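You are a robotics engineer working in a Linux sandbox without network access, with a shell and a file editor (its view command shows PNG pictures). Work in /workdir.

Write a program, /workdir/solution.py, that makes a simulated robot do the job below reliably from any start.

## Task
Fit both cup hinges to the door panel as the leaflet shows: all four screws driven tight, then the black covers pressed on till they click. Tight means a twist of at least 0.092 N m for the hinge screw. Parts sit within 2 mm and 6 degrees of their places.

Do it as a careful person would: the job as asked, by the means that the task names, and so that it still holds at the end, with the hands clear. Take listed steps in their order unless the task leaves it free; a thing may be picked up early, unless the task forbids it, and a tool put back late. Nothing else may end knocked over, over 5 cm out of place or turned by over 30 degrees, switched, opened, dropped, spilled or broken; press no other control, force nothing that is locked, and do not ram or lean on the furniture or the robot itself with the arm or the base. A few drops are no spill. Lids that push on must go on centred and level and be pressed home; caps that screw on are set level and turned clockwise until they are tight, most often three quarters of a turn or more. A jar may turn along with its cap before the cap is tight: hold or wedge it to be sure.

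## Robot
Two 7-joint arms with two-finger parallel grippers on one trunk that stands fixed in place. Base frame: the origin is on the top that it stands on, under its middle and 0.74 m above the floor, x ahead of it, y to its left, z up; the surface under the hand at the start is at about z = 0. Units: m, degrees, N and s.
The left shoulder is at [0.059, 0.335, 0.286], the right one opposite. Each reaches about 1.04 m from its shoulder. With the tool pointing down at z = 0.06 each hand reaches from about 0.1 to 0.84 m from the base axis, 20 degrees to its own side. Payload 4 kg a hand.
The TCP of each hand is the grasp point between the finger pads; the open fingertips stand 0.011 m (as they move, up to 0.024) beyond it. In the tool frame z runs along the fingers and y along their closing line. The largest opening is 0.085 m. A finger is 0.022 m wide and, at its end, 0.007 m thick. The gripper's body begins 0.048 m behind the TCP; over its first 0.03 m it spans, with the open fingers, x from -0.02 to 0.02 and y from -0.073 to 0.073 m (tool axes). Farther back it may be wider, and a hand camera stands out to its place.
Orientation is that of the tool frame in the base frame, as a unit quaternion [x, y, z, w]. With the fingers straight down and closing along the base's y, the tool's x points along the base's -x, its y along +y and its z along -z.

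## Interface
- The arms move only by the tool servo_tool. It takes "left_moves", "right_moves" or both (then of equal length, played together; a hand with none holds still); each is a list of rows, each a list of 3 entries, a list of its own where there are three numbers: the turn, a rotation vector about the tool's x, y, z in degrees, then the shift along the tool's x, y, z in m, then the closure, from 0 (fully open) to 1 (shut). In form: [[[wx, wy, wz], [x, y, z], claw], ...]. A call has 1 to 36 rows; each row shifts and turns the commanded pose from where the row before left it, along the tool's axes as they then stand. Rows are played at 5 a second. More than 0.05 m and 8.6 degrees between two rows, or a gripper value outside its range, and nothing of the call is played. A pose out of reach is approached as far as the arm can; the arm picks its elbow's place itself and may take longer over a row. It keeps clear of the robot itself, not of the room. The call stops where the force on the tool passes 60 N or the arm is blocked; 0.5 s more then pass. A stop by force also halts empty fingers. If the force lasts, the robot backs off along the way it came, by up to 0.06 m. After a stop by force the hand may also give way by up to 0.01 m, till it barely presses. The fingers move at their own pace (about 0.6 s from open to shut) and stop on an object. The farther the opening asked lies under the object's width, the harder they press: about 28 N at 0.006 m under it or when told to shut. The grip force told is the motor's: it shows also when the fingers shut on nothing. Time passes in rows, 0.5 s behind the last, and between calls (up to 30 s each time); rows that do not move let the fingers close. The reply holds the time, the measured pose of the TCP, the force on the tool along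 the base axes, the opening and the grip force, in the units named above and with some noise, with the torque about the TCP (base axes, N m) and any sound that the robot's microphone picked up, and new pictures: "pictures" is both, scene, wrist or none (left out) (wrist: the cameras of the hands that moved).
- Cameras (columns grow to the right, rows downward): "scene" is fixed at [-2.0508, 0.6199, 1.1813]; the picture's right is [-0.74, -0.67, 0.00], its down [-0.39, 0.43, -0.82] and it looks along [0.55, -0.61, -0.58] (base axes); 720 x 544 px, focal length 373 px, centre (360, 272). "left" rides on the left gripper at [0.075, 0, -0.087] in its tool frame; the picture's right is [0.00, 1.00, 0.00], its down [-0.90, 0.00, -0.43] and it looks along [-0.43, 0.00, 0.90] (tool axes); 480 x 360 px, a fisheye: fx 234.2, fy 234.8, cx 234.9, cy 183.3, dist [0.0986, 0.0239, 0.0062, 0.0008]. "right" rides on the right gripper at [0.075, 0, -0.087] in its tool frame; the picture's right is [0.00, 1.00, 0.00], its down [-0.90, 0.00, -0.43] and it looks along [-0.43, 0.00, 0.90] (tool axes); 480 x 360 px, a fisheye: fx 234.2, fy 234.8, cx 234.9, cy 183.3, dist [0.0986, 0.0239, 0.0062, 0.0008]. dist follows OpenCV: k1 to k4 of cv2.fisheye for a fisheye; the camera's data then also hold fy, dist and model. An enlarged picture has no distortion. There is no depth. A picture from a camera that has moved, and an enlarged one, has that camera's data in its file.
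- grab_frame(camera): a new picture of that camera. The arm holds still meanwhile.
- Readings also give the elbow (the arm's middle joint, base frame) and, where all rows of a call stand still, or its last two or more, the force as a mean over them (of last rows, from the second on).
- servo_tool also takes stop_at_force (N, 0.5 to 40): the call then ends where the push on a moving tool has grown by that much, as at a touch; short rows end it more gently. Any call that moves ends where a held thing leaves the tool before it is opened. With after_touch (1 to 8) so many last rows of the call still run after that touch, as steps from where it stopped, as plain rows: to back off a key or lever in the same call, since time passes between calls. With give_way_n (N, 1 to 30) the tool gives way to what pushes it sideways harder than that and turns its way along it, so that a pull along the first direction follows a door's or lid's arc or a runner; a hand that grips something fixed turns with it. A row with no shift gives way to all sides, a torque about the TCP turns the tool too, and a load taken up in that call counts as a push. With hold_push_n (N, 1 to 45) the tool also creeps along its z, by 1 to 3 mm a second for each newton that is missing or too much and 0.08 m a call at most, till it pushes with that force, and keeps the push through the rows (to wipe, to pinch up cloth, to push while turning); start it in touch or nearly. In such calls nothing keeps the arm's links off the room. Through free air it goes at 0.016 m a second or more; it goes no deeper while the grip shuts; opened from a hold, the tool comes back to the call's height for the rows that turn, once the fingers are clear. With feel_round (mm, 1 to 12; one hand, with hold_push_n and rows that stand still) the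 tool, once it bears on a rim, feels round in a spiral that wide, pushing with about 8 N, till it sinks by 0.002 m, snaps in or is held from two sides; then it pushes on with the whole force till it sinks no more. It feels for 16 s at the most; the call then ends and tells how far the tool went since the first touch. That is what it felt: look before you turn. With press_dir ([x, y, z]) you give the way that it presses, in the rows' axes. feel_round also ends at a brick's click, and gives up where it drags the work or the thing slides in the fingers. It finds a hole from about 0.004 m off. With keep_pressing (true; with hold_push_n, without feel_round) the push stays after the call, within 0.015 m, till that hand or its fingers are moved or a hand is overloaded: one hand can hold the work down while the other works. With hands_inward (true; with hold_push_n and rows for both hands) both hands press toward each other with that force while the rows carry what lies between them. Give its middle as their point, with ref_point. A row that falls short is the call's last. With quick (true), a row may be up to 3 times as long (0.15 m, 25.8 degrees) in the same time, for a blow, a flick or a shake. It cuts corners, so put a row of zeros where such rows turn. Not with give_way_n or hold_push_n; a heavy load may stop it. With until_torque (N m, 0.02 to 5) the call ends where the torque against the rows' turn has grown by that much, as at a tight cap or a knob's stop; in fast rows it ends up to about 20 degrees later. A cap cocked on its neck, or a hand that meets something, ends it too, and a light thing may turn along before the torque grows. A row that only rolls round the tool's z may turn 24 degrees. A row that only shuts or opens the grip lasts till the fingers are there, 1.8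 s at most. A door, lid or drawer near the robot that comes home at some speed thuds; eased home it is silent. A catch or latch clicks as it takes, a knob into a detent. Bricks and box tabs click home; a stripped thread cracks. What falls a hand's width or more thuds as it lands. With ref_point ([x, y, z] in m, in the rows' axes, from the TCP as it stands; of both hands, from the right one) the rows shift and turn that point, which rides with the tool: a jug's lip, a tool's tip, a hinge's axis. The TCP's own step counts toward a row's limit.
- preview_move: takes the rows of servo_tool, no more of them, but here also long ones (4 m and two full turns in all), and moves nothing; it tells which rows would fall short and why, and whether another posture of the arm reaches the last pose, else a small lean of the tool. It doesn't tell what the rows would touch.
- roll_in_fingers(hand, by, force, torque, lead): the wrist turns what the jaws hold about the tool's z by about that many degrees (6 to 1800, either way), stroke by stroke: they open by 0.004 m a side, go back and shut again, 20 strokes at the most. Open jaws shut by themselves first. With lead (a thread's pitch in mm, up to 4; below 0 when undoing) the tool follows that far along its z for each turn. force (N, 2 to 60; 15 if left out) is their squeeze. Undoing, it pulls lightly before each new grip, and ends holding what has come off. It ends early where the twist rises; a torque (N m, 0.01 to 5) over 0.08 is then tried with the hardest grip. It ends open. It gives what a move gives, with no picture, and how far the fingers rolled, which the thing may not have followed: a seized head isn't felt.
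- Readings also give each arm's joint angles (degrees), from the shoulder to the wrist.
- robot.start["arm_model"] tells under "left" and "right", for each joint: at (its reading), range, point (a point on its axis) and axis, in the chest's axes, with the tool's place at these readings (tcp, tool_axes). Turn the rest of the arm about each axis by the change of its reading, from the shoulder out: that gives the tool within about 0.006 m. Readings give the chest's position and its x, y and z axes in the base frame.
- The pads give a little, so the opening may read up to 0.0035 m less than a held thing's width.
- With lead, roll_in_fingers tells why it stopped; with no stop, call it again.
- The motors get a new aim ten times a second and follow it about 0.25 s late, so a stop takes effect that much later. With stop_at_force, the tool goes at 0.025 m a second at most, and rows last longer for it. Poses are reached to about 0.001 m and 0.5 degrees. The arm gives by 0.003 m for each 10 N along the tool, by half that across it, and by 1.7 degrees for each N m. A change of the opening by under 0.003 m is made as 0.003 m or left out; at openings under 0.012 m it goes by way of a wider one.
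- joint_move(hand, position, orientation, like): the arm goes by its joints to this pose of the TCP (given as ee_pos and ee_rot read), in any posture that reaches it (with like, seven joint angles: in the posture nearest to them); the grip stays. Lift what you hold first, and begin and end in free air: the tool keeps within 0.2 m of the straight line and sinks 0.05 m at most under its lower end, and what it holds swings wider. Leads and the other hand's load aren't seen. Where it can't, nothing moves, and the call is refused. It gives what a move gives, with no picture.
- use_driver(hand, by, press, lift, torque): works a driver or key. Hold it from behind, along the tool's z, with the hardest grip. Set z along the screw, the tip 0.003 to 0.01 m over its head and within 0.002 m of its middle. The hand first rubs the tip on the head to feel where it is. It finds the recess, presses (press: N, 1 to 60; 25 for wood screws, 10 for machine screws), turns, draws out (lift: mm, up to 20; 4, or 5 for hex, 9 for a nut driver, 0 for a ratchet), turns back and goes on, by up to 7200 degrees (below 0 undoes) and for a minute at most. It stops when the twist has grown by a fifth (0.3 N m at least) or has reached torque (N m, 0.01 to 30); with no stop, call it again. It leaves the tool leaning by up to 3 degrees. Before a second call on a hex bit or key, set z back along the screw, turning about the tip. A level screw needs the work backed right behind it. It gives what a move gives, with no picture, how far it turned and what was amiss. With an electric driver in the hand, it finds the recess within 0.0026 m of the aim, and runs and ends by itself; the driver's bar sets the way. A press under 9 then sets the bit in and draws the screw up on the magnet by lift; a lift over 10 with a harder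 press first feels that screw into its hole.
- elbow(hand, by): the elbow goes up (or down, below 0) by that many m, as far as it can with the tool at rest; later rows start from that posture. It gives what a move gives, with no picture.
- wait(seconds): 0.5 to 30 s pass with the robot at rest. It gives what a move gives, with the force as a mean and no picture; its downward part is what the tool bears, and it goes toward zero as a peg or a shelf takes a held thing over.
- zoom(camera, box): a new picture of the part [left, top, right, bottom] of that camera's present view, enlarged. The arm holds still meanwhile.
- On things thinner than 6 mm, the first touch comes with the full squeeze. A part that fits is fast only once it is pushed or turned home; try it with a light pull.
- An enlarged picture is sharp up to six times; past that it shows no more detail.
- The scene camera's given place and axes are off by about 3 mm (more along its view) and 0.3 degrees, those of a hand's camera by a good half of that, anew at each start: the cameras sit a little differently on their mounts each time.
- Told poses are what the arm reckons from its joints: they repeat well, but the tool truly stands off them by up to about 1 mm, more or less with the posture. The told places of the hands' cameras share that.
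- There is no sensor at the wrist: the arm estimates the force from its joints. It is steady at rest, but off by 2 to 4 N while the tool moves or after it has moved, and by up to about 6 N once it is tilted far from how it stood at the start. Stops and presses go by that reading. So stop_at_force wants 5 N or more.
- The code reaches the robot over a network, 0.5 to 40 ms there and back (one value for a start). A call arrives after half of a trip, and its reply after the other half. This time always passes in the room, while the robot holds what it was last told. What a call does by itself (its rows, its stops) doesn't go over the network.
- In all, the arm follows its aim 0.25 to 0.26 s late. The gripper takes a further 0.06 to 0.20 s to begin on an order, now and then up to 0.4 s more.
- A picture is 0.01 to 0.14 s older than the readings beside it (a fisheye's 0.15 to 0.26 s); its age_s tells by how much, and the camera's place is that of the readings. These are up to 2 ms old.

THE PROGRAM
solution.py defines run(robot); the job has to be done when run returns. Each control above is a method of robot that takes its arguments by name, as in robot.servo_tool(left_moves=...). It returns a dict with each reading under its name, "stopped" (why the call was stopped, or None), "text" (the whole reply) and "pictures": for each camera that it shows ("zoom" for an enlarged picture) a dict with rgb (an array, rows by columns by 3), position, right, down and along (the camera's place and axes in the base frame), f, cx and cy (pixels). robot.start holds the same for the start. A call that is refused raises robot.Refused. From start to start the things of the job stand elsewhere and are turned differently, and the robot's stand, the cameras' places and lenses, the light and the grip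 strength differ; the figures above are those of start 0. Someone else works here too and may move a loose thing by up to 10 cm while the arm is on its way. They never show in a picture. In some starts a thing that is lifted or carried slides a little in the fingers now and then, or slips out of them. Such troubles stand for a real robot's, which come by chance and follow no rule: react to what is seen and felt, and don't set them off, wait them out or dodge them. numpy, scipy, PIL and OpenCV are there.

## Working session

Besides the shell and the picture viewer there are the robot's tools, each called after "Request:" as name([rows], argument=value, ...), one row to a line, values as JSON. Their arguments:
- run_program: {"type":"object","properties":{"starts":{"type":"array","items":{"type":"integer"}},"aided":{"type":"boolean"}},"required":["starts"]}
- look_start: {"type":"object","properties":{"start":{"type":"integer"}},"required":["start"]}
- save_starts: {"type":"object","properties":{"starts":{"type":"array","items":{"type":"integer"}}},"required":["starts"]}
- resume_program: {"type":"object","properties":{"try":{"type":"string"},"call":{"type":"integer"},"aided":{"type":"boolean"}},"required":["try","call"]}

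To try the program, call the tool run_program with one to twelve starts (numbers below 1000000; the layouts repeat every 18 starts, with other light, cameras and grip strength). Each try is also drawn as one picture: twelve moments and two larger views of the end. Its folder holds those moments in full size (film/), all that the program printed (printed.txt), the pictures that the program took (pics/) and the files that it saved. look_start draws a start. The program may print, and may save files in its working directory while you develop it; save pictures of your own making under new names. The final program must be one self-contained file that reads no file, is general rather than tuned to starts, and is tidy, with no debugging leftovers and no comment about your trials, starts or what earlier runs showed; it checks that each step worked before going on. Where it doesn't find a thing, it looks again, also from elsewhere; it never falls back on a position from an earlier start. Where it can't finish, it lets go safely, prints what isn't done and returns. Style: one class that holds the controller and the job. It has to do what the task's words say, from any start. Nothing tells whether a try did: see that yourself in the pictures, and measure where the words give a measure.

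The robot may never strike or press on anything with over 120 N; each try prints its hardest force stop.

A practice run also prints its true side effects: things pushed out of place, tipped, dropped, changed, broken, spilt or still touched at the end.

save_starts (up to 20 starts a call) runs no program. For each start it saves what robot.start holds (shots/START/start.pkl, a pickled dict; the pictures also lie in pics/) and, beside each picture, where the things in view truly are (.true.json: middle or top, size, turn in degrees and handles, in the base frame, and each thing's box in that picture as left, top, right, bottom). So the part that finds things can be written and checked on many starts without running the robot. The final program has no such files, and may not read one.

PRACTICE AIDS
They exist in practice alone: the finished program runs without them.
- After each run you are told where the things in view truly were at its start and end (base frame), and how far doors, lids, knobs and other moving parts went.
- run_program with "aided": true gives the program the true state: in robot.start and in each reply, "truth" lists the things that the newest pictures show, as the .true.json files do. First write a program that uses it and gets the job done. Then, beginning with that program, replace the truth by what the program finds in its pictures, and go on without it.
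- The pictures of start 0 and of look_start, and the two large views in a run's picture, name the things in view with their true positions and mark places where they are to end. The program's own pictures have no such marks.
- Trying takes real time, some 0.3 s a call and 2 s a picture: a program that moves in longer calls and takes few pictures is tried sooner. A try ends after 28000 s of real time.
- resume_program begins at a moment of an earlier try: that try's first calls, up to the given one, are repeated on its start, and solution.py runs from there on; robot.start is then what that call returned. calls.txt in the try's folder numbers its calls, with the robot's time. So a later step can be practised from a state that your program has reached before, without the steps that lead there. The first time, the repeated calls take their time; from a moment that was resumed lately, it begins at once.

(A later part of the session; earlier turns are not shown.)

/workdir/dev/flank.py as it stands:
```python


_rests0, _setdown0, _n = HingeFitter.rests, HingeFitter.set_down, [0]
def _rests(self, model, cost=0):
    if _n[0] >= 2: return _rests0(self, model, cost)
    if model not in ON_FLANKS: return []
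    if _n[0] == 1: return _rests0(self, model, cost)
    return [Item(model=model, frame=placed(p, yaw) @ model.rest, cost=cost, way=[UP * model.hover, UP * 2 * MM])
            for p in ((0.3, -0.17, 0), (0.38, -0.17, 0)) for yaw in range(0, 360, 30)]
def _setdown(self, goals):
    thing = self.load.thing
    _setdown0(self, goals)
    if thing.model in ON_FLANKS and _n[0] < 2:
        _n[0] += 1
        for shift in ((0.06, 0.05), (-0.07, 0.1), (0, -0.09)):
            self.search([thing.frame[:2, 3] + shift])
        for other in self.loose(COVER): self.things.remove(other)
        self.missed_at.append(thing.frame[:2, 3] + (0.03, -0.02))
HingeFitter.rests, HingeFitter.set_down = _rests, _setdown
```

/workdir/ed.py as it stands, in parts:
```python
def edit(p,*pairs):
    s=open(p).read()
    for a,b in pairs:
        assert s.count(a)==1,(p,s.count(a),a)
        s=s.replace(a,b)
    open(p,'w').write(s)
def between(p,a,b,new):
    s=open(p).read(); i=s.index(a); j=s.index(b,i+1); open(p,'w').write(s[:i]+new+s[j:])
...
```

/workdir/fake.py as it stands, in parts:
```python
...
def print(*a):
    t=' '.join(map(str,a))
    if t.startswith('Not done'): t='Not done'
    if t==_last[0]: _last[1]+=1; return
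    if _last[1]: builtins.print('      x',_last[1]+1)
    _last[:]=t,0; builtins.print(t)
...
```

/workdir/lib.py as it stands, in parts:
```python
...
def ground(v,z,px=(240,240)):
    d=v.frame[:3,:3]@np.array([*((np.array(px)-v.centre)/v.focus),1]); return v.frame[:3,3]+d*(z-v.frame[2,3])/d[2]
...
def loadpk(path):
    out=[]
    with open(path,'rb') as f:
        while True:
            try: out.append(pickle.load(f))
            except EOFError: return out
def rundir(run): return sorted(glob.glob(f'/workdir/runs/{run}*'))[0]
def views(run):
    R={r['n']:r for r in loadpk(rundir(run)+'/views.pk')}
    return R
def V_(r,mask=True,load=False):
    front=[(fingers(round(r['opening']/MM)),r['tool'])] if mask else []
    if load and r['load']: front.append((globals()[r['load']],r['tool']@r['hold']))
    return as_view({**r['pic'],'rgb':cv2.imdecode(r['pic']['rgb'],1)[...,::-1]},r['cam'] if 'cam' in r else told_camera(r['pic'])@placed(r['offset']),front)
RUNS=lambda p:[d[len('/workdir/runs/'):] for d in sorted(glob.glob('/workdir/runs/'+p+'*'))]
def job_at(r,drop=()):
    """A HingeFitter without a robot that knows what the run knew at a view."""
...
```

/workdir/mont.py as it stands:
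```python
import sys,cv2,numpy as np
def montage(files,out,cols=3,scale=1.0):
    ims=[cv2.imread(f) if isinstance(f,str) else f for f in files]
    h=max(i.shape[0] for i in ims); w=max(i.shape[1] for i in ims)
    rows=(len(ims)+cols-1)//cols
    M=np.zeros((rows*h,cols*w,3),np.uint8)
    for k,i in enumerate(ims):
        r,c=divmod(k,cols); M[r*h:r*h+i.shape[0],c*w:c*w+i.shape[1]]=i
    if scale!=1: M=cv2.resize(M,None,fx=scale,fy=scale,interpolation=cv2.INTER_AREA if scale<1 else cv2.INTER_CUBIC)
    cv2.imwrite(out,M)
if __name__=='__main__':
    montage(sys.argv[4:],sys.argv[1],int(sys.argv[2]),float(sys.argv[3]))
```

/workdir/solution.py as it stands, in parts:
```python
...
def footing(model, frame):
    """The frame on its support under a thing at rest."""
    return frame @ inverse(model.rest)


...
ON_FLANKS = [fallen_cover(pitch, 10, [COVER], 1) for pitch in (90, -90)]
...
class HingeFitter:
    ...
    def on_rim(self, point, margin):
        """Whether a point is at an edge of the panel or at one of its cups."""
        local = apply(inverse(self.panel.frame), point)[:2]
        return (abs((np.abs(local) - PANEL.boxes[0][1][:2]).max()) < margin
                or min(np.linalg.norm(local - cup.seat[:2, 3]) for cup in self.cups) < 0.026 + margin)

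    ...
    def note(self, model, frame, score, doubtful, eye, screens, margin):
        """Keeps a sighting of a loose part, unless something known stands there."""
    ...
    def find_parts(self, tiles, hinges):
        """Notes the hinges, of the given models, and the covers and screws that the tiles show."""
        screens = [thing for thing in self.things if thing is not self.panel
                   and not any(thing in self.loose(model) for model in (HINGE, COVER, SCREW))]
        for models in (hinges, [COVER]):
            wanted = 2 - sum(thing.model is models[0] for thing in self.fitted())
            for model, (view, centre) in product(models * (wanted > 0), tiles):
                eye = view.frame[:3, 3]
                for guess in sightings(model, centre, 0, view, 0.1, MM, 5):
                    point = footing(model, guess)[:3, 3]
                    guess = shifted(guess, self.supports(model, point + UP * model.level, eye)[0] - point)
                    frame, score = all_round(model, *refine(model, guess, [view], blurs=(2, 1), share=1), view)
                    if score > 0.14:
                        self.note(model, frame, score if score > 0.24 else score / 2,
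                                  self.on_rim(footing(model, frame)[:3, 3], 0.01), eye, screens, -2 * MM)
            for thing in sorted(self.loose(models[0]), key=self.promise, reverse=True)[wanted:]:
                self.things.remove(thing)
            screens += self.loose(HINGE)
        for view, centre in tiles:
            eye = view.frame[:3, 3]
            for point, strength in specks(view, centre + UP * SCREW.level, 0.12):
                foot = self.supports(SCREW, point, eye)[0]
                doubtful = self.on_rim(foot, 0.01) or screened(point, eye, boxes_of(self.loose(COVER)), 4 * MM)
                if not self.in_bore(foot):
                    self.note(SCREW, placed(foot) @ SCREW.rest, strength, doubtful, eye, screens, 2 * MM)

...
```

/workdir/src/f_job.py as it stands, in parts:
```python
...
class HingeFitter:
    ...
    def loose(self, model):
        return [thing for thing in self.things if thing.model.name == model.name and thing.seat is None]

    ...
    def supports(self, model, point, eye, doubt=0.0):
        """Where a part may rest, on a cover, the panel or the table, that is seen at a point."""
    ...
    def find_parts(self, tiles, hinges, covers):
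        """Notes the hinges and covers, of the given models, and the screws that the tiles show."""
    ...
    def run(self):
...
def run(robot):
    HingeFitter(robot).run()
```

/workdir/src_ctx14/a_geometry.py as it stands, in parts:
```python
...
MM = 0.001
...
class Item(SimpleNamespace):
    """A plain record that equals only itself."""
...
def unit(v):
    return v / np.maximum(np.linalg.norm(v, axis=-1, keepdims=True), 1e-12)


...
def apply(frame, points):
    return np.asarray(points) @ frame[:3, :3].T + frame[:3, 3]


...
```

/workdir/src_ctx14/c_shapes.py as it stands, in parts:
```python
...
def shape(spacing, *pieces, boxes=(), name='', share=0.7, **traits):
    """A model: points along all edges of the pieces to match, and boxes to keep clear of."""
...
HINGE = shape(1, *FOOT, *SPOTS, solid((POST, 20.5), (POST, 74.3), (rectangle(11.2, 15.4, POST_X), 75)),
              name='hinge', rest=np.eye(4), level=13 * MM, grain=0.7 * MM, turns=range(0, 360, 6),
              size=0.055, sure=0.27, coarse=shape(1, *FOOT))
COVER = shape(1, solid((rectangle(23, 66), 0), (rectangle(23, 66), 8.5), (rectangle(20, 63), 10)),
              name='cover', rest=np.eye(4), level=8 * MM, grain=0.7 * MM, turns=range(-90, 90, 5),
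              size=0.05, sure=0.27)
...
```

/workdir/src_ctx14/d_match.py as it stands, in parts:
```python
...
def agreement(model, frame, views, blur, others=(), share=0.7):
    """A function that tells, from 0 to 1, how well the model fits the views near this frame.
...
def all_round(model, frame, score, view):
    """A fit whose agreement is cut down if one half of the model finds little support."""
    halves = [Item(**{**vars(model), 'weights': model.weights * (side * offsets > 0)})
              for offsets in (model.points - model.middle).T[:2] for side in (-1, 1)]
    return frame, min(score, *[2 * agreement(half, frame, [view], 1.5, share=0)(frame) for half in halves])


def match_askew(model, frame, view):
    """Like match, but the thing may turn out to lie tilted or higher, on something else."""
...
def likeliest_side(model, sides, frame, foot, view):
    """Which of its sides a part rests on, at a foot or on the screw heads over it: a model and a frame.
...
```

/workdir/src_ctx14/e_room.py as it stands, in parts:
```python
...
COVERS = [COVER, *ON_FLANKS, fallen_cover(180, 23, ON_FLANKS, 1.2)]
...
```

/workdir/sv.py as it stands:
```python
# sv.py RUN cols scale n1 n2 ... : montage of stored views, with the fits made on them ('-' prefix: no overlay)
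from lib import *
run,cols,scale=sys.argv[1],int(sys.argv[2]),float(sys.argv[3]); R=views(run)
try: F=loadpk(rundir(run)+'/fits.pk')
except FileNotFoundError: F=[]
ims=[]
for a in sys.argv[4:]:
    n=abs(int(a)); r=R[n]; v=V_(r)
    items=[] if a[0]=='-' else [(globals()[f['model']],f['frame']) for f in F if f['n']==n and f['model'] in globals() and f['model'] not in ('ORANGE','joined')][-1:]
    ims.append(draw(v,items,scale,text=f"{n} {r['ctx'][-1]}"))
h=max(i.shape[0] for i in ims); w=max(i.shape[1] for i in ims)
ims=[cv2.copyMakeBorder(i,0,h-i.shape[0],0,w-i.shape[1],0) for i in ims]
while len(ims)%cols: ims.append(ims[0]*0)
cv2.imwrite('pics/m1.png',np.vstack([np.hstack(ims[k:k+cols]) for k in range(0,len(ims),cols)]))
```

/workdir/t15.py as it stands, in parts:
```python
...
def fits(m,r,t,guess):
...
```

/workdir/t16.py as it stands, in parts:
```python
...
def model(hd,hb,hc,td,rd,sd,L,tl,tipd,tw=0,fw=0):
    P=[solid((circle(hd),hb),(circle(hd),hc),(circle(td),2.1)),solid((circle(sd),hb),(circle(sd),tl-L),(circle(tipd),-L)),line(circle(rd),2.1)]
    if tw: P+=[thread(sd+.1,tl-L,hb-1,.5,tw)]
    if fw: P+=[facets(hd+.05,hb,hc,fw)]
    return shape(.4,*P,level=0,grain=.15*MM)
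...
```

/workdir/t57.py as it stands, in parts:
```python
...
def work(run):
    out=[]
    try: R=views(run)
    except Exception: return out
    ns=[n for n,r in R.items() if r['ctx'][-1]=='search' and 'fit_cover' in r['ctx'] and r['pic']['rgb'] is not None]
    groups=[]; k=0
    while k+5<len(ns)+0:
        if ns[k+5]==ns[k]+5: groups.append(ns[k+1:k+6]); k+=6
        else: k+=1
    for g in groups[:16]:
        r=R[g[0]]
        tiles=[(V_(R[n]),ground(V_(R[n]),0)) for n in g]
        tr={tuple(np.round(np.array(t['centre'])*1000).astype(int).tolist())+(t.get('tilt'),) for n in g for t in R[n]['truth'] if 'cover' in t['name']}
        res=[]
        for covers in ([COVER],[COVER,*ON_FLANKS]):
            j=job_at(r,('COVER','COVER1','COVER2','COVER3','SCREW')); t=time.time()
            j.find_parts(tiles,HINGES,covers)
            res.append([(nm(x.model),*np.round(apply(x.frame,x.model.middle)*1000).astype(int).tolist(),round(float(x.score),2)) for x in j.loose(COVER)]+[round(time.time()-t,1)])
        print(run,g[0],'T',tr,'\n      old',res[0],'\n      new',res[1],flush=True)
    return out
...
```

```bash
cd /workdir && cat > t58.py <<'E'
from lib import *
from multiprocessing import Pool
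def ends(model,frame,view):
    out=[]
    for side in (-1,1):
        m=Item(**{**vars(model),'weights':model.weights*(side*model.points[:,1]>0.03)*(np.abs(unit(model.steps)[:,1])<0.5)})
        a=agreement(m,frame,[view],1.5,share=0)(frame); b=agreement(m,frame,[view],1.5,share=1)(frame)
        out.append((round(float(a),2),round(float(b/a),1) if a else 0))
    return out
def work(run):
    out=[]
    try: R=views(run); F=loadpk(rundir(run)+'/fits.pk')
    except Exception: return out
    last={}
    for f in F:
        if f['model'].startswith('COVER') and f['ctx'][-1]=='locate': last[f['n']]=f
    for n,f in last.items():
        r=R[n]; m=globals()[f['model']]; v=V_(r)
        mid=apply(f['frame'],m.middle); tr=[np.linalg.norm((np.array(t['centre'])-mid)[:2]) for t in r['truth'] if 'cover' in t['name']]
        out.append((run,n,f['model'],round(float(f['score']),2),round(min(tr),3) if tr else (-1 if not r['truth'] else 1),ends(m,f['frame'],v)))
    return out
runs=[r for r in RUNS('0') if int(r[:3])>=30]
with Pool(2) as p: O=sum(p.map(work,runs),[])
real=[o for o in O if 0<=o[4]<0.006]; fake=[o for o in O if o[4]>0.012 and o[3]>0.2]
real.sort(key=lambda o:min(o[5])[0])
for o in real[:16]: print(o)
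print(np.percentile([min(o[5])[0] for o in real],[5,10,25,50]))
print('fake')
for o in fake: print(o)
E
time python t58.py
```

```text
('033_start75', 124, 'COVER', 0.61, np.float64(0.002), [(-0.05, 1.0), (0.42, 1.0)])
('043_start146', 114, 'COVER', 0.64, np.float64(0.002), [(-0.03, 1.0), (0.37, 1.0)])
('050_start181', 113, 'COVER', 0.68, np.float64(0.001), [(-0.03, 1.0), (0.43, 1.0)])
('050_start181', 118, 'COVER', 0.68, np.float64(0.001), [(-0.03, 1.0), (0.45, 1.0)])
('050_start182', 134, 'COVER', 0.7, np.float64(0.002), [(-0.03, 1.0), (0.42, 1.0)])
('041_start133', 137, 'COVER', 0.68, np.float64(0.002), [(-0.02, 1.0), (0.43, 1.0)])
('033_start76', 116, 'COVER', 0.5, np.float64(0.002), [(-0.01, 1.0), (0.42, 1.0)])
('035_start95', 116, 'COVER', 0.45, np.float64(0.001), [(-0.01, 1.0), (0.38, 1.0)])
('035_start97', 183, 'COVER', 0.62, np.float64(0.002), [(0.45, 1.0), (-0.01, 1.0)])
('037_start118', 84, 'COVER', 0.69, np.float64(0.001), [(-0.01, 1.0), (0.35, 1.0)])
('041_start126', 153, 'COVER', 0.63, np.float64(0.002), [(0.43, 1.0), (-0.01, 1.0)])
('044_start154', 119, 'COVER', 0.67, np.float64(0.003), [(-0.01, 1.0), (0.4, 1.0)])
('050_start174', 140, 'COVER', 0.62, np.float64(0.001), [(0.5, 1.0), (-0.01, 1.0)])
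('035_start98', 119, 'COVER', 0.54, np.float64(0.002), [(0.45, 1.0), (-0.0, 1.0)])
('051_start161', 50, 'COVER', 0.53, np.float64(0.002), [(0.82, 1.0), (0.0, 0)])
('051_start161', 108, 'COVER', 0.78, np.float64(0.0), [(0.0, 0), (0.83, 1.0)])
[0.    0.035 0.09  0.22 ]
fake
('037_start108', 132, 'COVER', 0.32, np.float64(0.146), [(0.45, 1.0), (-0.04, 1.0)])
('037_start108', 133, 'COVER', 0.35, np.float64(0.145), [(0.59, 1.0), (-0.01, 1.0)])
('038_start111', 54, 'COVER', 0.24, np.float64(0.045), [(0.46, 1.0), (-0.01, 1.0)])
('047_start161', 36, 'COVER3', 0.5, np.float64(0.028), [(-0.09, 1.0), (0.18, 1.0)])
('051_start161', 37, 'COVER2', 0.42, np.float64(0.097), [(-0.01, 1.0), (0.0, 0)])
('051_start161', 38, 'COVER', 0.52, np.float64(0.096), [(-0.06, 1.0), (-0.06, 1.0)])
('051_start161', 39, 'COVER2', 0.38, np.float64(0.096), [(-0.02, 1.0), (-0.03, 1.0)])
('051_start161', 40, 'COVER', 0.53, np.float64(0.102), [(-0.03, 1.0), (-0.04, 0.4)])
('051_start161', 48, 'COVER', 0.3, np.float64(0.037), [(0.43, 1.0), (0.16, 1.0)])
('051_start161', 49, 'COVER', 0.36, np.float64(0.037), [(0.51, 1.0), (0.15, 1.0)])
('051_start161', 64, 'COVER', 0.28, np.float64(0.022), [(-0.02, 1.0), (-0.03, 1.0)])
('051_start161', 105, 'COVER', 0.28, np.float64(0.032), [(0.28, 1.0), (-0.03, 1.0)])
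('051_start161', 106, 'COVER', 0.36, np.float64(0.034), [(0.34, 1.0), (-0.03, 1.0)])
('051_start161', 107, 'COVER', 0.33, np.float64(0.034), [(0.29, 1.0), (-0.03, 1.0)])
('051_start161', 115, 'COVER1', 0.56, np.float64(0.095), [(-0.03, 1.0), (0.03, 0.4)])
('051_start161', 116, 'COVER1', 0.35, np.float64(0.091), [(-0.11, 1.0), (-0.11, 1.0)])
('051_start161', 117, 'COVER1', 0.54, np.float64(0.09), [(-0.01, 1.0), (-0.06, 1.0)])
('051_start161', 118, 'COVER1', 0.34, np.float64(0.087), [(-0.12, 1.0), (-0.14, 1.0)])
real	0m13.047s
user	0m18.323s
sys	0m2.899s
```

```bash
cd /workdir && python - <<'E'
from ed import *
between('src/d_match.py','def all_round(','def match_askew(','''def all_round(model, frame, score, view):
    """A fit whose agreement is cut down if one half of the model finds little support, or if only
    its lengthwise edges do."""
    masks = [(2, side * offsets > 0) for offsets in (model.points - model.middle).T[:2] for side in (-1, 1)]
    masks.append((3, np.abs(unit(model.steps)[:, 1]) < 0.5))
    parts = [(factor, Item(**{**vars(model), 'weights': model.weights * mask})) for factor, mask in masks]
    return frame, min(score, *[factor * agreement(part, frame, [view], 1.5, share=0)(frame) for factor, part in parts])


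''')
E
grep -n -A10 "^def all_round" src/d_match.py; sed -i 's/for covers in (\[COVER\],\[COVER,\*ON_FLANKS\]):/for covers in ([COVER,*ON_FLANKS],):/; s/,.\\n      old.,res\[0\],.\\n      new.,res\[1\]/,"\\n      new",res[0]/' t57.py; time python t57.py 2>&1 | cut -c1-200
```

```text
190:def all_round(model, frame, score, view):
191-    """A fit whose agreement is cut down if one half of the model finds little support, or if only
192-    its lengthwise edges do."""
193-    masks = [(2, side * offsets > 0) for offsets in (model.points - model.middle).T[:2] for side in (-1, 1)]
194-    masks.append((3, np.abs(unit(model.steps)[:, 1]) < 0.5))
195-    parts = [(factor, Item(**{**vars(model), 'weights': model.weights * mask})) for factor, mask in masks]
196-    return frame, min(score, *[factor * agreement(part, frame, [view], 1.5, share=0)(frame) for factor, part in parts])
197-
198-
199-def match_askew(model, frame, view):
200-    """Like match, but the thing may turn out to lie tilted or higher, on something else."""
041_start126 148 T {(480, -214, 5, 0), (98, -130, 5, 0)} 
      new [('COVER', 481, -215, 5, 0.6), ('COVER2', 375, -32, 11, 0.17), 10.1]
041_start128 131 T {(352, 5, 23, 0), (417, -18, 23, 0)} 
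      new [('COVER', 352, 6, 23, 0.52), 10.5]
041_start130 112 T {(342, -128, 5, 0), (252, -5, 5, 0)} 
      new [('COVER', 344, -128, 5, 0.56), ('COVER', 252, -4, 5, 0.56), 9.8]
041_start134 123 T {(99, -64, 5, 0), (360, -148, 5, 0)} 
      new [('COVER', 362, -148, 5, 0.46), ('COVER1', 489, -53, 11, 0.11), 10.0]
043_start142 149 T {(433, -14, 23, 0), (80, 99, 5, 0)} 
      new [('COVER', 80, 99, 5, 0.48), 9.5]
044_start155 127 T {(144, -73, 5, 0), (424, -20, 23, 0)} 
      new [('COVER', 143, -74, 5, 0.51), 10.0]
047_start161 6 T {(323, -17, 23, 180), (422, -21, 23, 0)} 
      new [('COVER', 320, -16, 23, 0.39), 10.4]
048_start161 6 T {(323, -17, 23, 180), (422, -21, 23, 0)} 
      new [('COVER', 322, -15, 23, 0.37), 9.9]
047_start161 21 T {(283, 162, 23, 180), (422, -21, 23, 0)} 
      new [('COVER', 283, 164, 23, 0.42), 9.9]
049_start161 6 T {(323, -17, 23, 180), (422, -21, 23, 0)} 
      new [('COVER', 320, -16, 23, 0.38), 9.5]
047_start161 38 T {(433, 164, 29, 174), (426, -21, 23, 0)} 
      new [('COVER', 433, 166, 23, 0.25), 9.6]
050_start174 142 T {(383, -196, 5, 180), (410, -19, 23, 0)} 
      new [('COVER2', 536, -115, 11, 0.3), 9.7]
047_start161 44 T {(433, 164, 29, 174), (426, -21, 23, 0)} 
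      new [('COVER2', 3, 306, 11, 0.37), 8.0]
050_start183 128 T {(402, 115, 23, 0), (443, -26, 23, 0)} 
      new [('COVER', 400, 116, 23, 0.55), 8.1]
047_start161 50 T {(433, 164, 29, 174), (426, -21, 23, 0)} 
      new [('COVER2', 256, -49, 29, 0.17), 7.3]
051_start161 6 T {(323, -17, 23, 180), (422, -21, 23, 0)} 
      new [('COVER', 323, -16, 23, 0.46), 9.0]
047_start161 56 T {(433, 164, 29, 174), (426, -21, 23, 0)} 
      new [('COVER1', 509, -53, 11, 0.28), 9.9]
051_start161 14 T {(299, -171, 11, 90), (422, -21, 23, 0)} 
      new [('COVER1', 300, -171, 11, 0.42), 9.2]
051_start161 20 T {(299, -171, 11, 90), (422, -21, 23, 0)} 
      new [('COVER1', 301, -172, 11, 0.6), 9.8]
051_start161 26 T {(299, -171, 11, 90), (422, -21, 23, 0)} 
      new [('COVER2', 300, -171, 11, 0.49), 10.2]
051_start161 32 T {(299, -171, 11, 90), (422, -21, 23, 0)} 
      new [('COVER2', 299, -170, 11, 0.49), 9.2]
051_start161 43 T {(299, -171, 11, 90), (422, -21, 23, 0)} 
      new [('COVER2', 513, -33, 11, 0.41), 8.0]
051_start161 52 T {(299, -171, 11, 90), (422, -21, 23, 0)} 
      new [('COVER2', 298, -171, 11, 0.41), 7.8]
051_start161 59 T {(299, -171, 11, 90), (422, -21, 23, 0)} 
      new [('COVER2', 502, -25, 11, 0.29), 9.9]
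051_start161 67 T {(299, -171, 11, 90), (422, -21, 23, 0)} 
      new [('COVER2', 297, -171, 11, 0.47), 6.8]
051_start161 75 T {(298, -27, 29, 90), (422, -21, 23, 0)} 
      new [('COVER2', 297, -27, 29, 0.55), 7.9]
051_start161 81 T {(298, -27, 29, 90), (422, -21, 23, 0)} 
      new [('COVER2', 255, -43, 29, 0.15), 9.2]
051_start161 87 T {(298, -27, 29, 90), (422, -21, 23, 0)} 
      new [('COVER2', 296, -27, 29, 0.5), 9.1]
051_start161 93 T {(298, -27, 29, 90), (422, -21, 23, 0)} 
      new [('COVER2', 295, -27, 29, 0.52), 7.8]
051_start161 100 T {(298, -27, 29, 90), (422, -21, 23, 0)} 
      new [('COVER1', 511, 22, 11, 0.28), 7.8]
051_start161 110 T {(298, -27, 29, 90), (422, -21, 23, 0)} 
      new [('COVER1', 296, -24, 29, 0.08), 7.6]
real	3m20.562s
user	4m39.654s
sys	0m4.007s
```

```bash
cd /workdir && python - <<'E'
from ed import *
edit(J,("""                    if score > 0.14:
                        self.note(model, frame, score if score > 0.24 else score / 2,
                                  self.on_rim(footing(model, frame)[:3, 3], 0.01), eye, screens, -2 * MM)
""","""                    doubtful = model in ON_FLANKS or self.on_rim(footing(model, frame)[:3, 3], 0.01)
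                    if score > 0.14:
                        self.note(model, frame, score if score > 0.24 else score / 2, doubtful, eye, screens, -2 * MM)
"""))
E
awk 'length>120' src/*.py; grep -nE "side |TROUBLE|set_down|thing COVER" runs/051_start161/log.txt | grep -v fitted | cut -c1-160 | tail -32; grep -n "class Item" -A8 src/a_geometry.py; grep -n "Item *=" src/*.py | head -3
./build.sh dev/log.py dev/resume.py dev/flank.py && grep -n "TIME_LIMIT" solution.py
```

```text
360:1315.6 c134  !! TROUBLE in fetch : no way to take the cover was found
381:1338.5 c142     side COVER -> COVER
400:1350.3 c152      thing COVER (445.8 -20.6 18.0|-0.0 0.0 0.0) 0.17  
404:1355.0 c153  !! TROUBLE in fetch : no way to take the cover was found
420:1358.5 c156     side COVER -> COVER
424:1363.5 c157  !! TROUBLE in fetch : no way to take the cover was found
440:1366.7 c161     side COVER -> COVER
459:1378.6 c171      thing COVER (298.4 -171.7 -0.0|29.7 0.0 0.0) 0.25  
475:1387.1 c174     side COVER -> COVER2
492:1400.1 c180     side COVER2 -> COVER2
497:1411.7 c185  >>> set_down l
522:1439.1 c204      thing COVER2 (298.0 -31.0 29.3|-90.0 -90.0 0.0) 1.0  
542:1444.6 c212      thing COVER2 (298.0 -31.0 29.3|-90.0 -90.0 0.0) 1.0  
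563:1450.3 c220      thing COVER2 (298.0 -31.0 29.3|-90.0 -90.0 0.0) 1.0  
591:1455.1 c228      thing COVER (489.2 10.6 0.0|1.2 0.0 0.0) 0.26  
605:1464.5 c231     side COVER -> COVER
632:1479.6 c241      thing COVER (443.0 16.2 18.0|0.5 0.0 0.0) 0.12 ? 
647:1487.2 c244     side COVER -> COVER
651:1487.2 c244  !! TROUBLE in fetch : no way to take the cover was found
667:1499.9 c249     side COVER -> COVER
671:1499.9 c249  !! TROUBLE in fetch : no way to take the cover was found
690:1522.1 c256     side COVER -> COVER
694:1522.1 c256  !! TROUBLE in fetch : no way to take the cover was found
710:1529.2 c260     side COVER -> COVER
729:1538.1 c269      thing COVER (514.7 1.1 0.0|-1.3 0.0 0.0) 0.17  
733:1538.1 c269  !! TROUBLE in fetch : no way to take the cover was found
749:1549.3 c273     side COVER -> COVER1
765:1560.0 c278     side COVER1 -> COVER1
782:1569.0 c283     side COVER1 -> COVER1
787:1569.0 c283  !! TROUBLE in fetch : no way to take the cover was found
803:1575.3 c287     side COVER1 -> COVER1
807:1575.3 c287  !! TROUBLE in fetch : no way to take the cover was found
19:class Item(SimpleNamespace):
20-    """A plain record that equals only itself."""
21-    __eq__, __ne__, __hash__ = object.__eq__, object.__ne__, object.__hash__
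22-
23-
24-class Trouble(Exception):
25-    """A step went wrong; it may be tried again."""
26-
27-
2044 solution.py
16:TIME_LIMIT = 5000  # seconds, after which no further step is begun
954:        return self.state['time'] > TIME_LIMIT
1920:TIME_LIMIT = 2600
```

Request:
resume_program(try="045_start161", call=661, aided=true)

```text
start 161: the program ran to its end; ended at 1708 s after 339 calls; force stops 0; side effects: none; picture: runs/052_start161/film.png
truly, at the start (base frame, m): laminated door panel middle [0.355, 0.065, 0.009], turned -90.0 degrees; cup hinge middle [0.344, -0.209, 0.038], turned -94.0 degrees; cup hinge middle [0.409, -0.146, 0.038], turned 61.0 degrees; hinge screw middle [0.142, 0.149, 0.003], turned -104.0 degrees; hinge screw middle [0.218, -0.085, 0.003], turned -170.0 degrees; hinge screw middle [0.232, 0.191, 0.003], turned -26.0 degrees; hinge screw middle [0.171, -0.096, 0.003], turned 145.0 degrees; hinge cover middle [0.289, -0.15, 0.005], turned -1.0 degrees; hinge cover middle [0.096, -0.109, 0.005], turned -109.0 degrees; electric cross screwdriver middle [0.43, 0.282, 0.159], turned 0.0 degrees; way bar (green end pushed in: it drives in; red: o middle [0.43, 0.277, 0.108], slid to 0.005 (shut -0.005, open 0.005); door hinges leaflet middle [0.606, 0.122, 0.133], turned -91.0 degrees; electric cross screwdriver shaft middle [0.43, 0.283, 0.055], turned to -0.0 degrees (shut 0.0, open 360.0); tool block middle [0.43, 0.283, 0.035], turned 0.0 degrees; plywood drawer bottom middle [0.472, -0.37, 0.084], turned -90.0 degrees; short divider middle [0.367, -0.37, 0.032], turned -90.0 degrees
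truly, at the end (base frame, m): laminated door panel middle [0.354, 0.065, 0.009], turned -90.0 degrees; cup hinge middle [0.432, 0.151, 0.044], turned -89.0 degrees; cup hinge middle [0.432, -0.02, 0.044], turned -90.0 degrees; hinge screw middle [0.422, 0.128, 0.015], turned 161.0 degrees; hinge screw middle [0.422, 0.173, 0.015], turned -172.0 degrees; hinge cover middle [0.423, -0.019, 0.023], turned -90.0 degrees; hinge cover middle [0.423, 0.15, 0.023], turned -89.0 degrees; oak drawer front middle [0.239, -0.615, 0.031], turned -90.0 degrees; left drawer side middle [0.381, -0.78, 0.031], turned -92.0 degrees; short divider middle [0.295, -0.37, 0.032], turned -90.0 degrees; short divider middle [0.331, -0.37, 0.032], turned -90.0 degrees; short divider middle [0.367, -0.37, 0.032], turned -90.0 degrees; plywood drawer bottom middle [0.472, -0.37, 0.084], turned -90.0 degrees; electric cross screwdriver middle [0.43, 0.281, 0.159], turned 0.0 degrees; long divider middle [0.403, -0.37, 0.032], turned -90.0 degrees; cross screwdriver middle [0.35, 0.363, 0.015], turned 0.0 degrees
truly, parts that move: way bar (green end pushed in: it drives in; red: o slides from -5 (shut) to 5 (open) mm: 5 at the start, 5 to 5 on the way, 5 at the end; electric cross screwdriver shaft turns from 0 (shut) to 360 (open) degrees: -0 at the start, -7777.9 to -0 on the way, -7777.9 at the end
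Trying to press the cover on the left hinge: no way to take the cover was found.
Trying to press the cover on the left hinge: no way to take the cover was found.
Trying to press the cover on the left hinge: no way to take the cover was found.
Trying to press the cover on the left hinge: no way to take the cover was found.
sim 1708.3 real 644 calls [337, 91]
```

```bash
cd /workdir && grep -nE "side |TROUBLE|set_down|thing COVER|heard: [a-z]|match_askew" runs/052_start161/log.txt | grep -v fitted | cut -c1-160
```

```text
24:1133.4 c15       thing COVER (321.0 -15.6 18.0|-7.5 0.0 0.0) 0.4  
42:1151.4 c19      side COVER -> COVER3
43:1151.4 c19      fit v11 match_askew COVER3 (323.5 -16.7 28.5|172.9 0.0 -180.0) 0.58 from (323.5 -16.7 28.5|172.9 0.0 180.0)
60:1162.2 c25      side COVER3 -> COVER3
61:1162.2 c25      fit v12 match_askew COVER3 (321.2 -16.9 28.5|173.0 0.0 -180.0) 0.57 from (321.3 -16.9 28.5|172.9 0.0 -180.0)
65:1174.8 c30   >>> set_down l
91:1210.1 c54       thing COVER2 (304.3 -167.5 11.3|30.0 -90.0 0.0) 1.0  
115:1221.3 c63       thing COVER2 (304.3 -167.5 11.3|30.0 -90.0 0.0) 1.0  
138:1232.2 c71       thing COVER2 (304.3 -167.5 11.3|30.0 -90.0 0.0) 1.0  
170:1241.0 c79       thing COVER (514.7 -53.2 0.0|-1.2 0.0 0.0) 0.32  
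172:1241.0 c79   !! TROUBLE in fetch : no way to take the cover was found
188:1251.0 c82      side COVER -> COVER1
189:1251.0 c82      fit v37 match_askew COVER1 (517.4 -38.8 11.3|-1.3 90.0 0.0) 0.47 from (517.4 -37.2 11.3|-1.3 90.0 0.0)
192:1251.0 c82   !! TROUBLE in fetch : no way to take the cover was found
208:1257.4 c87      side COVER1 -> COVER
209:1257.4 c87      fit v38 match_askew COVER (528.9 -42.2 32.4|-11.1 -26.5 13.5) 0.02 from (520.2 -43.5 6.0|-1.2 0.0 0.0)
228:1268.3 c97       thing COVER2 (519.2 18.4 11.3|-1.1 -90.0 0.0) 0.26  
231:1268.3 c97   !! TROUBLE in fetch : no way to take the cover was found
253:1296.4 c105     side COVER2 -> COVER
254:1296.4 c105     fit v45 match_askew COVER (529.9 6.7 0.0|-1.5 0.0 0.0) 0.02 from (529.9 6.7 0.0|-1.5 0.0 0.0)
272:1307.3 c115      thing COVER (442.7 -51.3 18.0|-0.5 0.0 0.0) 0.23  
274:1307.3 c115  !! TROUBLE in fetch : no way to take the cover was found
290:1320.8 c118     side COVER -> COVER
291:1320.8 c118     fit v52 match_askew COVER (440.3 -41.5 22.9|16.1 18.1 38.4) 0.14 from (442.7 -51.3 18.0|-0.5 0.0 0.0)
309:1331.5 c127      thing COVER2 (303.5 -167.1 11.3|29.7 -90.0 0.0) 0.26  
330:1360.8 c137     side COVER2 -> COVER2
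331:1360.8 c137     fit v59 match_askew COVER2 (303.8 -166.7 11.3|30.1 -90.0 0.0) 0.66 from (303.8 -166.7 11.3|30.1 -90.0 0.0)
335:1372.3 c142  >>> set_down l
360:1395.0 c161      thing COVER2 (298.0 -21.0 29.3|90.0 -90.0 0.0) 1.0  
381:1407.3 c169      thing COVER2 (298.0 -21.0 29.3|90.0 -90.0 0.0) 1.0  
402:1420.1 c177      thing COVER2 (298.0 -21.0 29.3|90.0 -90.0 0.0) 1.0  
428:1433.3 c185      thing COVER2 (297.5 -28.7 29.3|-90.1 -90.0 0.0) 0.31  
449:1467.0 c195     side COVER2 -> COVER2
450:1467.0 c195     fit v84 match_askew COVER2 (297.0 -29.5 29.3|-90.1 -90.0 0.0) 0.57 from (297.0 -29.5 29.3|-90.2 -90.0 0.0)
454:1479.8 c200  >>> set_down r
477:1502.4 c214     side COVER -> COVER3
478:1502.4 c214     fit v85 match_askew COVER3 (299.6 63.7 28.5|149.9 0.0 180.0) 0.62 from (299.7 63.7 28.5|149.9 0.0 180.0)
494:1515.4 c217     side COVER3 -> COVER3
495:1515.4 c217     fit v86 match_askew COVER3 (299.6 64.1 28.5|149.9 0.0 180.0) 0.56 from (299.6 64.1 28.5|150.0 0.0 180.0)
499:1527.2 c222  >>> set_down r
523:1566.4 c239     side COVER1 -> COVER1
524:1566.4 c239     fit v87 match_askew COVER1 (303.0 -27.7 29.3|150.1 90.0 0.0) 0.53 from (303.1 -27.7 29.3|150.2 90.0 0.0)
528:1579.2 c244  >>> set_down r
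551:1601.6 c258     side COVER -> COVER
552:1601.6 c258     fit v88 match_askew COVER (343.1 62.7 18.0|119.2 0.0 0.0) 0.63 from (343.0 64.0 18.0|120.0 0.0 0.0)
609:1690.4 c328     * servo_tool stop:  heard: snap turned None (421.6 151.6 49.3|1 -0) F [-2.2, -4.1, 20.9] T [-0.44, 0.57, 0.12] open 0.0483
```

```bash
cd /workdir && cat > t59.py <<'E'
import lib
from lib import *
from multiprocessing import Pool
def old_round(model, frame, score, view):
    halves = [Item(**{**vars(model), 'weights': model.weights * (side * offsets > 0)})
              for offsets in (model.points - model.middle).T[:2] for side in (-1, 1)]
    return frame, min(score, *[2 * agreement(half, frame, [view], 1.5, share=0)(frame) for half in halves])
new_round=lib.all_round
def work(run):
    try: R=views(run); F=loadpk(rundir(run)+'/fits.pk')
    except Exception: return
    # close looks
    last={}; worst=[]
    for f in F:
        if f['model'].startswith(('COVER','HINGE')) and f['ctx'][-1]=='locate': last[f['n']]=f
    for n,f in last.items():
        m=getattr(lib,f['model']); v=V_(R[n]); a=old_round(m,f['frame'],f['score'],v)[1]; b=new_round(m,f['frame'],f['score'],v)[1]
        if b<a-0.01 and a>0.2: worst.append((n,f['model'],round(float(a),2),round(float(b),2)))
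    ns=[n for n,r in R.items() if r['ctx'][-1]=='survey' and r['pic']['rgb'] is not None and V_(r,False).rgb.shape[0]>400][:20]
    res=[]
    if len(ns)==20 and int(run[:3])>=44:
        r=next(R[n] for n in sorted(R) if n>ns[-1] and any(t[0]=='DRIVER' for t in R[n]['things']))
        tiles=[(V_(R[n]),ground(V_(R[n]),0)) for n in ns]
        was=[(m,np.round(f[:2,3]*1000).astype(int).tolist()) for m,f,s in r['things'] if m in('COVER','HINGE')]
        j=job_at(r,('COVER','HINGE','SCREW')); j.find_parts(tiles,[HINGE],[COVER])
        for x in j.loose(HINGE)+j.loose(COVER):
            d=min(np.linalg.norm(x.frame[:2,3]*1000-p) for m,p in was if m==x.model.name.upper())
            res.append((x.model.name[0],round(float(x.score),2),round(float(d))))
    print(run,worst,res,flush=True)
runs=[r for r in RUNS('0') if 41<=int(r[:3])<=50]
with Pool(2) as p: p.map(work,runs,1)
E
time python t59.py 2>&1 | grep -v '\[\] \[\]' | cut -c1-200
```

```text
041_start131 [(166, 'COVER', 0.76, 0.68)] []
041_start133 [(83, 'COVER', 0.65, 0.24), (137, 'COVER', 0.68, 0.63)] []
043_start146 [(114, 'COVER', 0.64, 0.51)] []
044_start148 [] [('h', 0.5, 0), ('h', 0.49, 1), ('c', 0.49, 1), ('c', 0.4, 0)]
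044_start149 [] [('h', 0.55, 1), ('h', 0.53, 1), ('c', 0.49, 0), ('c', 0.59, 2)]
044_start151 [] [('h', 0.55, 0), ('h', 0.35, 1), ('c', 0.44, 0), ('c', 0.45, 1)]
044_start150 [] [('h', 0.49, 1), ('h', 0.49, 0), ('c', 0.38, 0), ('c', 0.4, 0)]
044_start152 [] [('h', 0.58, 0), ('h', 0.54, 1), ('c', 0.53, 2), ('c', 0.48, 0)]
044_start153 [] [('h', 0.51, 1), ('h', 0.49, 0), ('c', 0.49, 0), ('c', 0.39, 1)]
044_start154 [(73, 'COVER', 0.74, 0.71), (119, 'COVER', 0.67, 0.59)] [('h', 0.47, 0), ('h', 0.46, 0), ('c', 0.53, 0), ('c', 0.32, 0)]
044_start155 [] [('h', 0.48, 1), ('h', 0.5, 0), ('c', 0.51, 1), ('c', 0.41, 0)]
044_start156 [] [('h', 0.44, 0), ('h', 0.48, 0), ('c', 0.55, 0), ('c', 0.47, 1)]
044_start157 [] [('h', 0.51, 0), ('h', 0.51, 0), ('c', 0.59, 0), ('c', 0.41, 0)]
044_start158 [] [('h', 0.51, 0), ('h', 0.49, 0), ('c', 0.59, 1), ('c', 0.45, 1)]
047_start161 [(16, 'COVER3', 0.37, 0.28), (32, 'COVER3', 0.37, 0.15), (33, 'COVER3', 0.3, 0.1), (34, 'COVER3', 0.25, 0.05), (36, 'COVER3', 0.4, 0.11)] []
044_start159 [] [('h', 0.47, 0), ('h', 0.46, 0), ('c', 0.52, 0), ('c', 0.5, 1)]
050_start172 [] [('h', 0.48, 0), ('h', 0.43, 0), ('c', 0.59, 0), ('c', 0.57, 0)]
050_start173 [] [('h', 0.43, 0), ('h', 0.49, 0), ('c', 0.52, 0), ('c', 0.45, 1)]
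050_start174 [] [('h', 0.49, 0), ('h', 0.5, 1), ('c', 0.49, 0), ('c', 0.46, 0)]
050_start175 [] [('h', 0.48, 0), ('h', 0.46, 0), ('c', 0.52, 1), ('c', 0.37, 0)]
050_start177 [] [('h', 0.5, 0), ('h', 0.45, 0), ('c', 0.42, 0), ('c', 0.46, 0)]
050_start176 [] [('h', 0.52, 0), ('h', 0.49, 0), ('c', 0.65, 0), ('c', 0.6, 1)]
050_start178 [] [('h', 0.53, 0), ('h', 0.59, 1), ('c', 0.37, 0), ('c', 0.53, 1)]
050_start179 [] [('h', 0.49, 0), ('h', 0.45, 1), ('c', 0.62, 0), ('c', 0.38, 1)]
050_start180 [] [('h', 0.45, 1), ('h', 0.48, 0), ('c', 0.48, 0), ('c', 0.42, 0)]
050_start181 [(113, 'COVER', 0.68, 0.61), (118, 'COVER', 0.68, 0.63)] [('h', 0.46, 0), ('h', 0.52, 0), ('c', 0.63, 1), ('c', 0.39, 1)]
050_start183 [] [('h', 0.5, 0), ('h', 0.45, 1), ('c', 0.46, 1), ('c', 0.43, 2)]
050_start182 [(134, 'COVER', 0.7, 0.59)] [('h', 0.52, 0), ('h', 0.51, 0), ('c', 0.27, 2), ('c', 0.5, 1)]
real	5m22.938s
user	10m28.929s
sys	0m6.469s
```

```bash
cd /workdir && python sv.py 041_start133 3 1.3 83 -83 137 && cp pics/m1.png pics/m2.png && python sv.py 050_start181 3 1.3 113 -113 118 && python -c "
import cv2,numpy as np
cv2.imwrite('pics/m1.png',np.vstack([cv2.imread('pics/m2.png'),cv2.imread('pics/m1.png')]))"; grep -n "v83" runs/041_start133/log.txt | cut -c1-200
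```

```text
486: 516.0 c353     fit v83 match_askew COVER (30.3 -97.5 0.2|-58.3 -0.1 -0.4) 0.67 from (29.9 -96.5 4.7|-58.4 9.7 -4.9)
```

View /workdir/pics/m1.png

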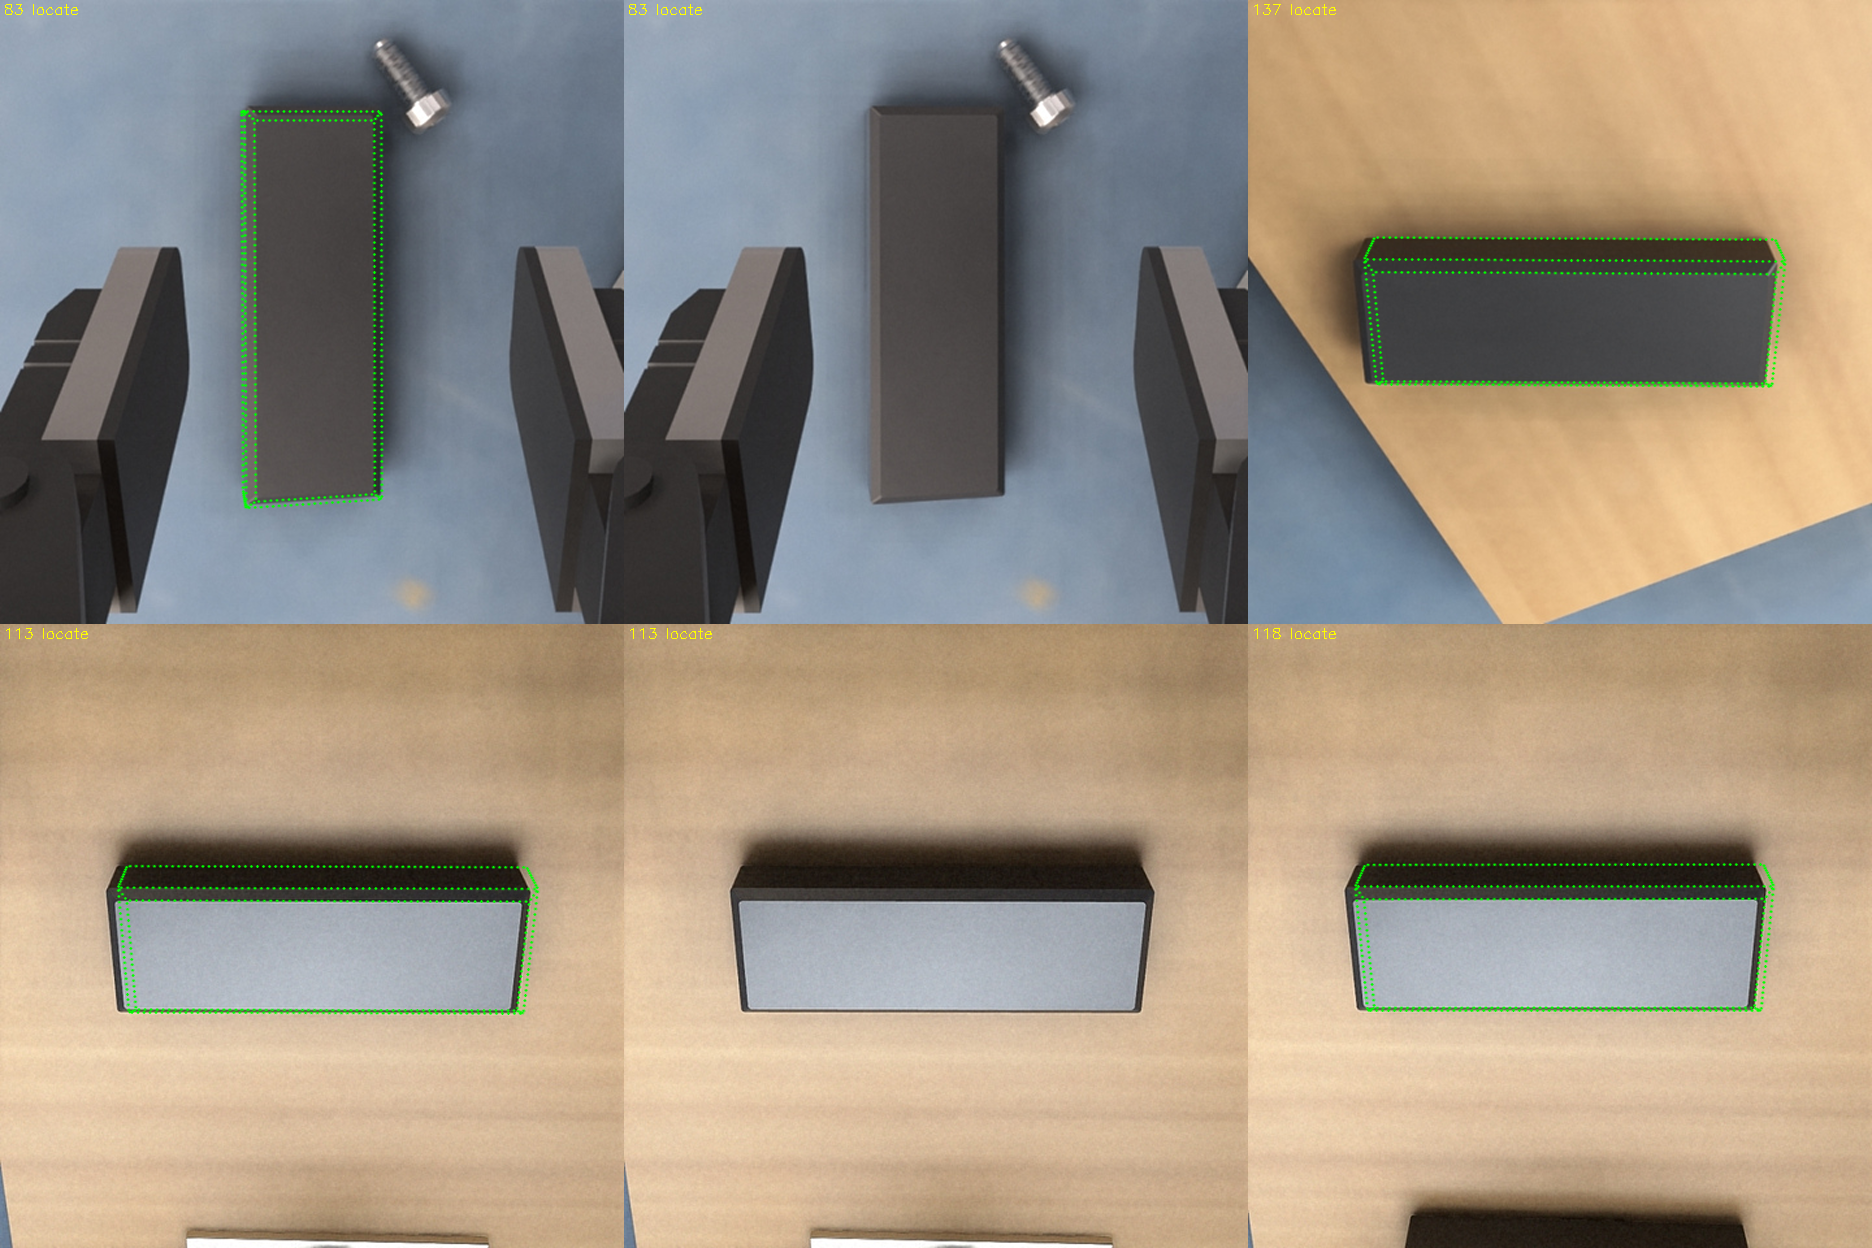

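```bash
cd /workdir && cat > t60.py <<'E'
import lib
from lib import *
from multiprocessing import Pool
def nm(m): return next(k for k,v in vars(lib).items() if v is m and k.isupper())
def work(run):
    try: R=views(run); F=loadpk(rundir(run)+'/fits.pk')
    except Exception: return []
    last={}; out=[]
    for f in F:
        if f['model'].startswith('COVER') and f['ctx'][-1]=='locate': last[f['n']]=f
    for n,f in last.items():
        r=R[n]; v=V_(r); mid=apply(f['frame'],COVER.middle)
        tr=[t for t in r['truth'] if 'cover' in t['name'] and np.linalg.norm((np.array(t['centre'])-mid)[:2])<0.008]
        if not tr: continue
        c=[(getattr(lib,m),fr) for m,fr,s in r['things'] if m.startswith('COVER') and s is None]
        model,frame=min(c,key=lambda x:np.linalg.norm(x[1][:3,3]-mid))
        j=job_at(r); foot=j.supports(model,apply(frame,model.middle),v.frame[:3,3])[0]
        m2,fr=likeliest_side(model,COVERS,frame,foot,v); fr,s=match_askew(m2,fr,v)
        out.append((run,n,nm(model),nm(m2),tr[0].get('tilt'),round(float(f['score']),2),round(float(s),2),round(float(np.linalg.norm((np.array(tr[0]['centre'])-apply(fr,m2.middle))[:2])*1000),1)))
    return out
runs=[r for r in RUNS('0') if int(r[:3]) in (41,47,48,49,50)]
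with Pool(2) as p: O=sum(p.map(work,runs,1),[])
print(len(O))
for o in O:
    if o[6]<0.45 or o[7]>2.5 or o[4] or o[3]!='COVER' or o[:2]==('041_start133',83): print(o)
E
time python t60.py
```

```text
99
('041_start131', 166, 'COVER', 'COVER', 0, 0.76, 0.76, 2.9)
('041_start133', 83, 'COVER', 'COVER', 0, 0.67, 0.67, 1.5)
('047_start161', 11, 'COVER', 'COVER3', 180, 0.66, 0.57, 1.0)
('047_start161', 16, 'COVER3', 'COVER3', 180, 0.48, 0.59, 0.6)
('047_start161', 18, 'COVER3', 'COVER3', 180, 0.41, 0.5, 2.8)
('047_start161', 19, 'COVER3', 'COVER3', 180, 0.44, 0.65, 0.4)
('047_start161', 26, 'COVER', 'COVER3', 180, 0.62, 0.68, 0.0)
('047_start161', 27, 'COVER', 'COVER3', 180, 0.62, 0.73, 0.3)
('047_start161', 31, 'COVER', 'COVER3', 180, 0.54, 0.59, 0.1)
('047_start161', 35, 'COVER3', 'COVER3', 174, 0.43, 0.58, 0.3)
('048_start161', 11, 'COVER', 'COVER3', 180, 0.61, 0.56, 0.5)
('048_start161', 12, 'COVER3', 'COVER3', 180, 0.45, 0.53, 3.0)
('048_start161', 13, 'COVER2', 'COVER2', 90, 0.77, 0.79, 0.7)
('048_start161', 14, 'COVER2', 'COVER2', 90, 0.82, 0.67, 4.2)
('048_start161', 15, 'COVER1', 'COVER1', 90, 0.83, 0.67, 0.4)
('049_start161', 11, 'COVER', 'COVER3', 180, 0.59, 0.6, 0.8)
('049_start161', 12, 'COVER3', 'COVER3', 180, 0.53, 0.48, 0.4)
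('049_start161', 13, 'COVER2', 'COVER2', 90, 0.61, 0.58, 0.9)
('050_start174', 147, 'COVER', 'COVER3', 180, 0.59, 0.59, 1.1)
('050_start174', 148, 'COVER3', 'COVER3', 180, 0.36, 0.39, 3.2)
('050_start174', 149, 'COVER', 'COVER3', 180, 0.56, 0.58, 0.7)
('050_start174', 151, 'COVER', 'COVER3', 180, 0.57, 0.58, 0.6)
('050_start174', 152, 'COVER3', 'COVER3', 180, 0.51, 0.51, 0.4)
('050_start174', 153, 'COVER1', 'COVER1', 90, 0.6, 0.6, 0.3)
('050_start183', 133, 'COVER', 'COVER', 0, 0.6, 0.59, 2.7)
real	2m25.512s
user	4m34.300s
sys	0m2.809s
```

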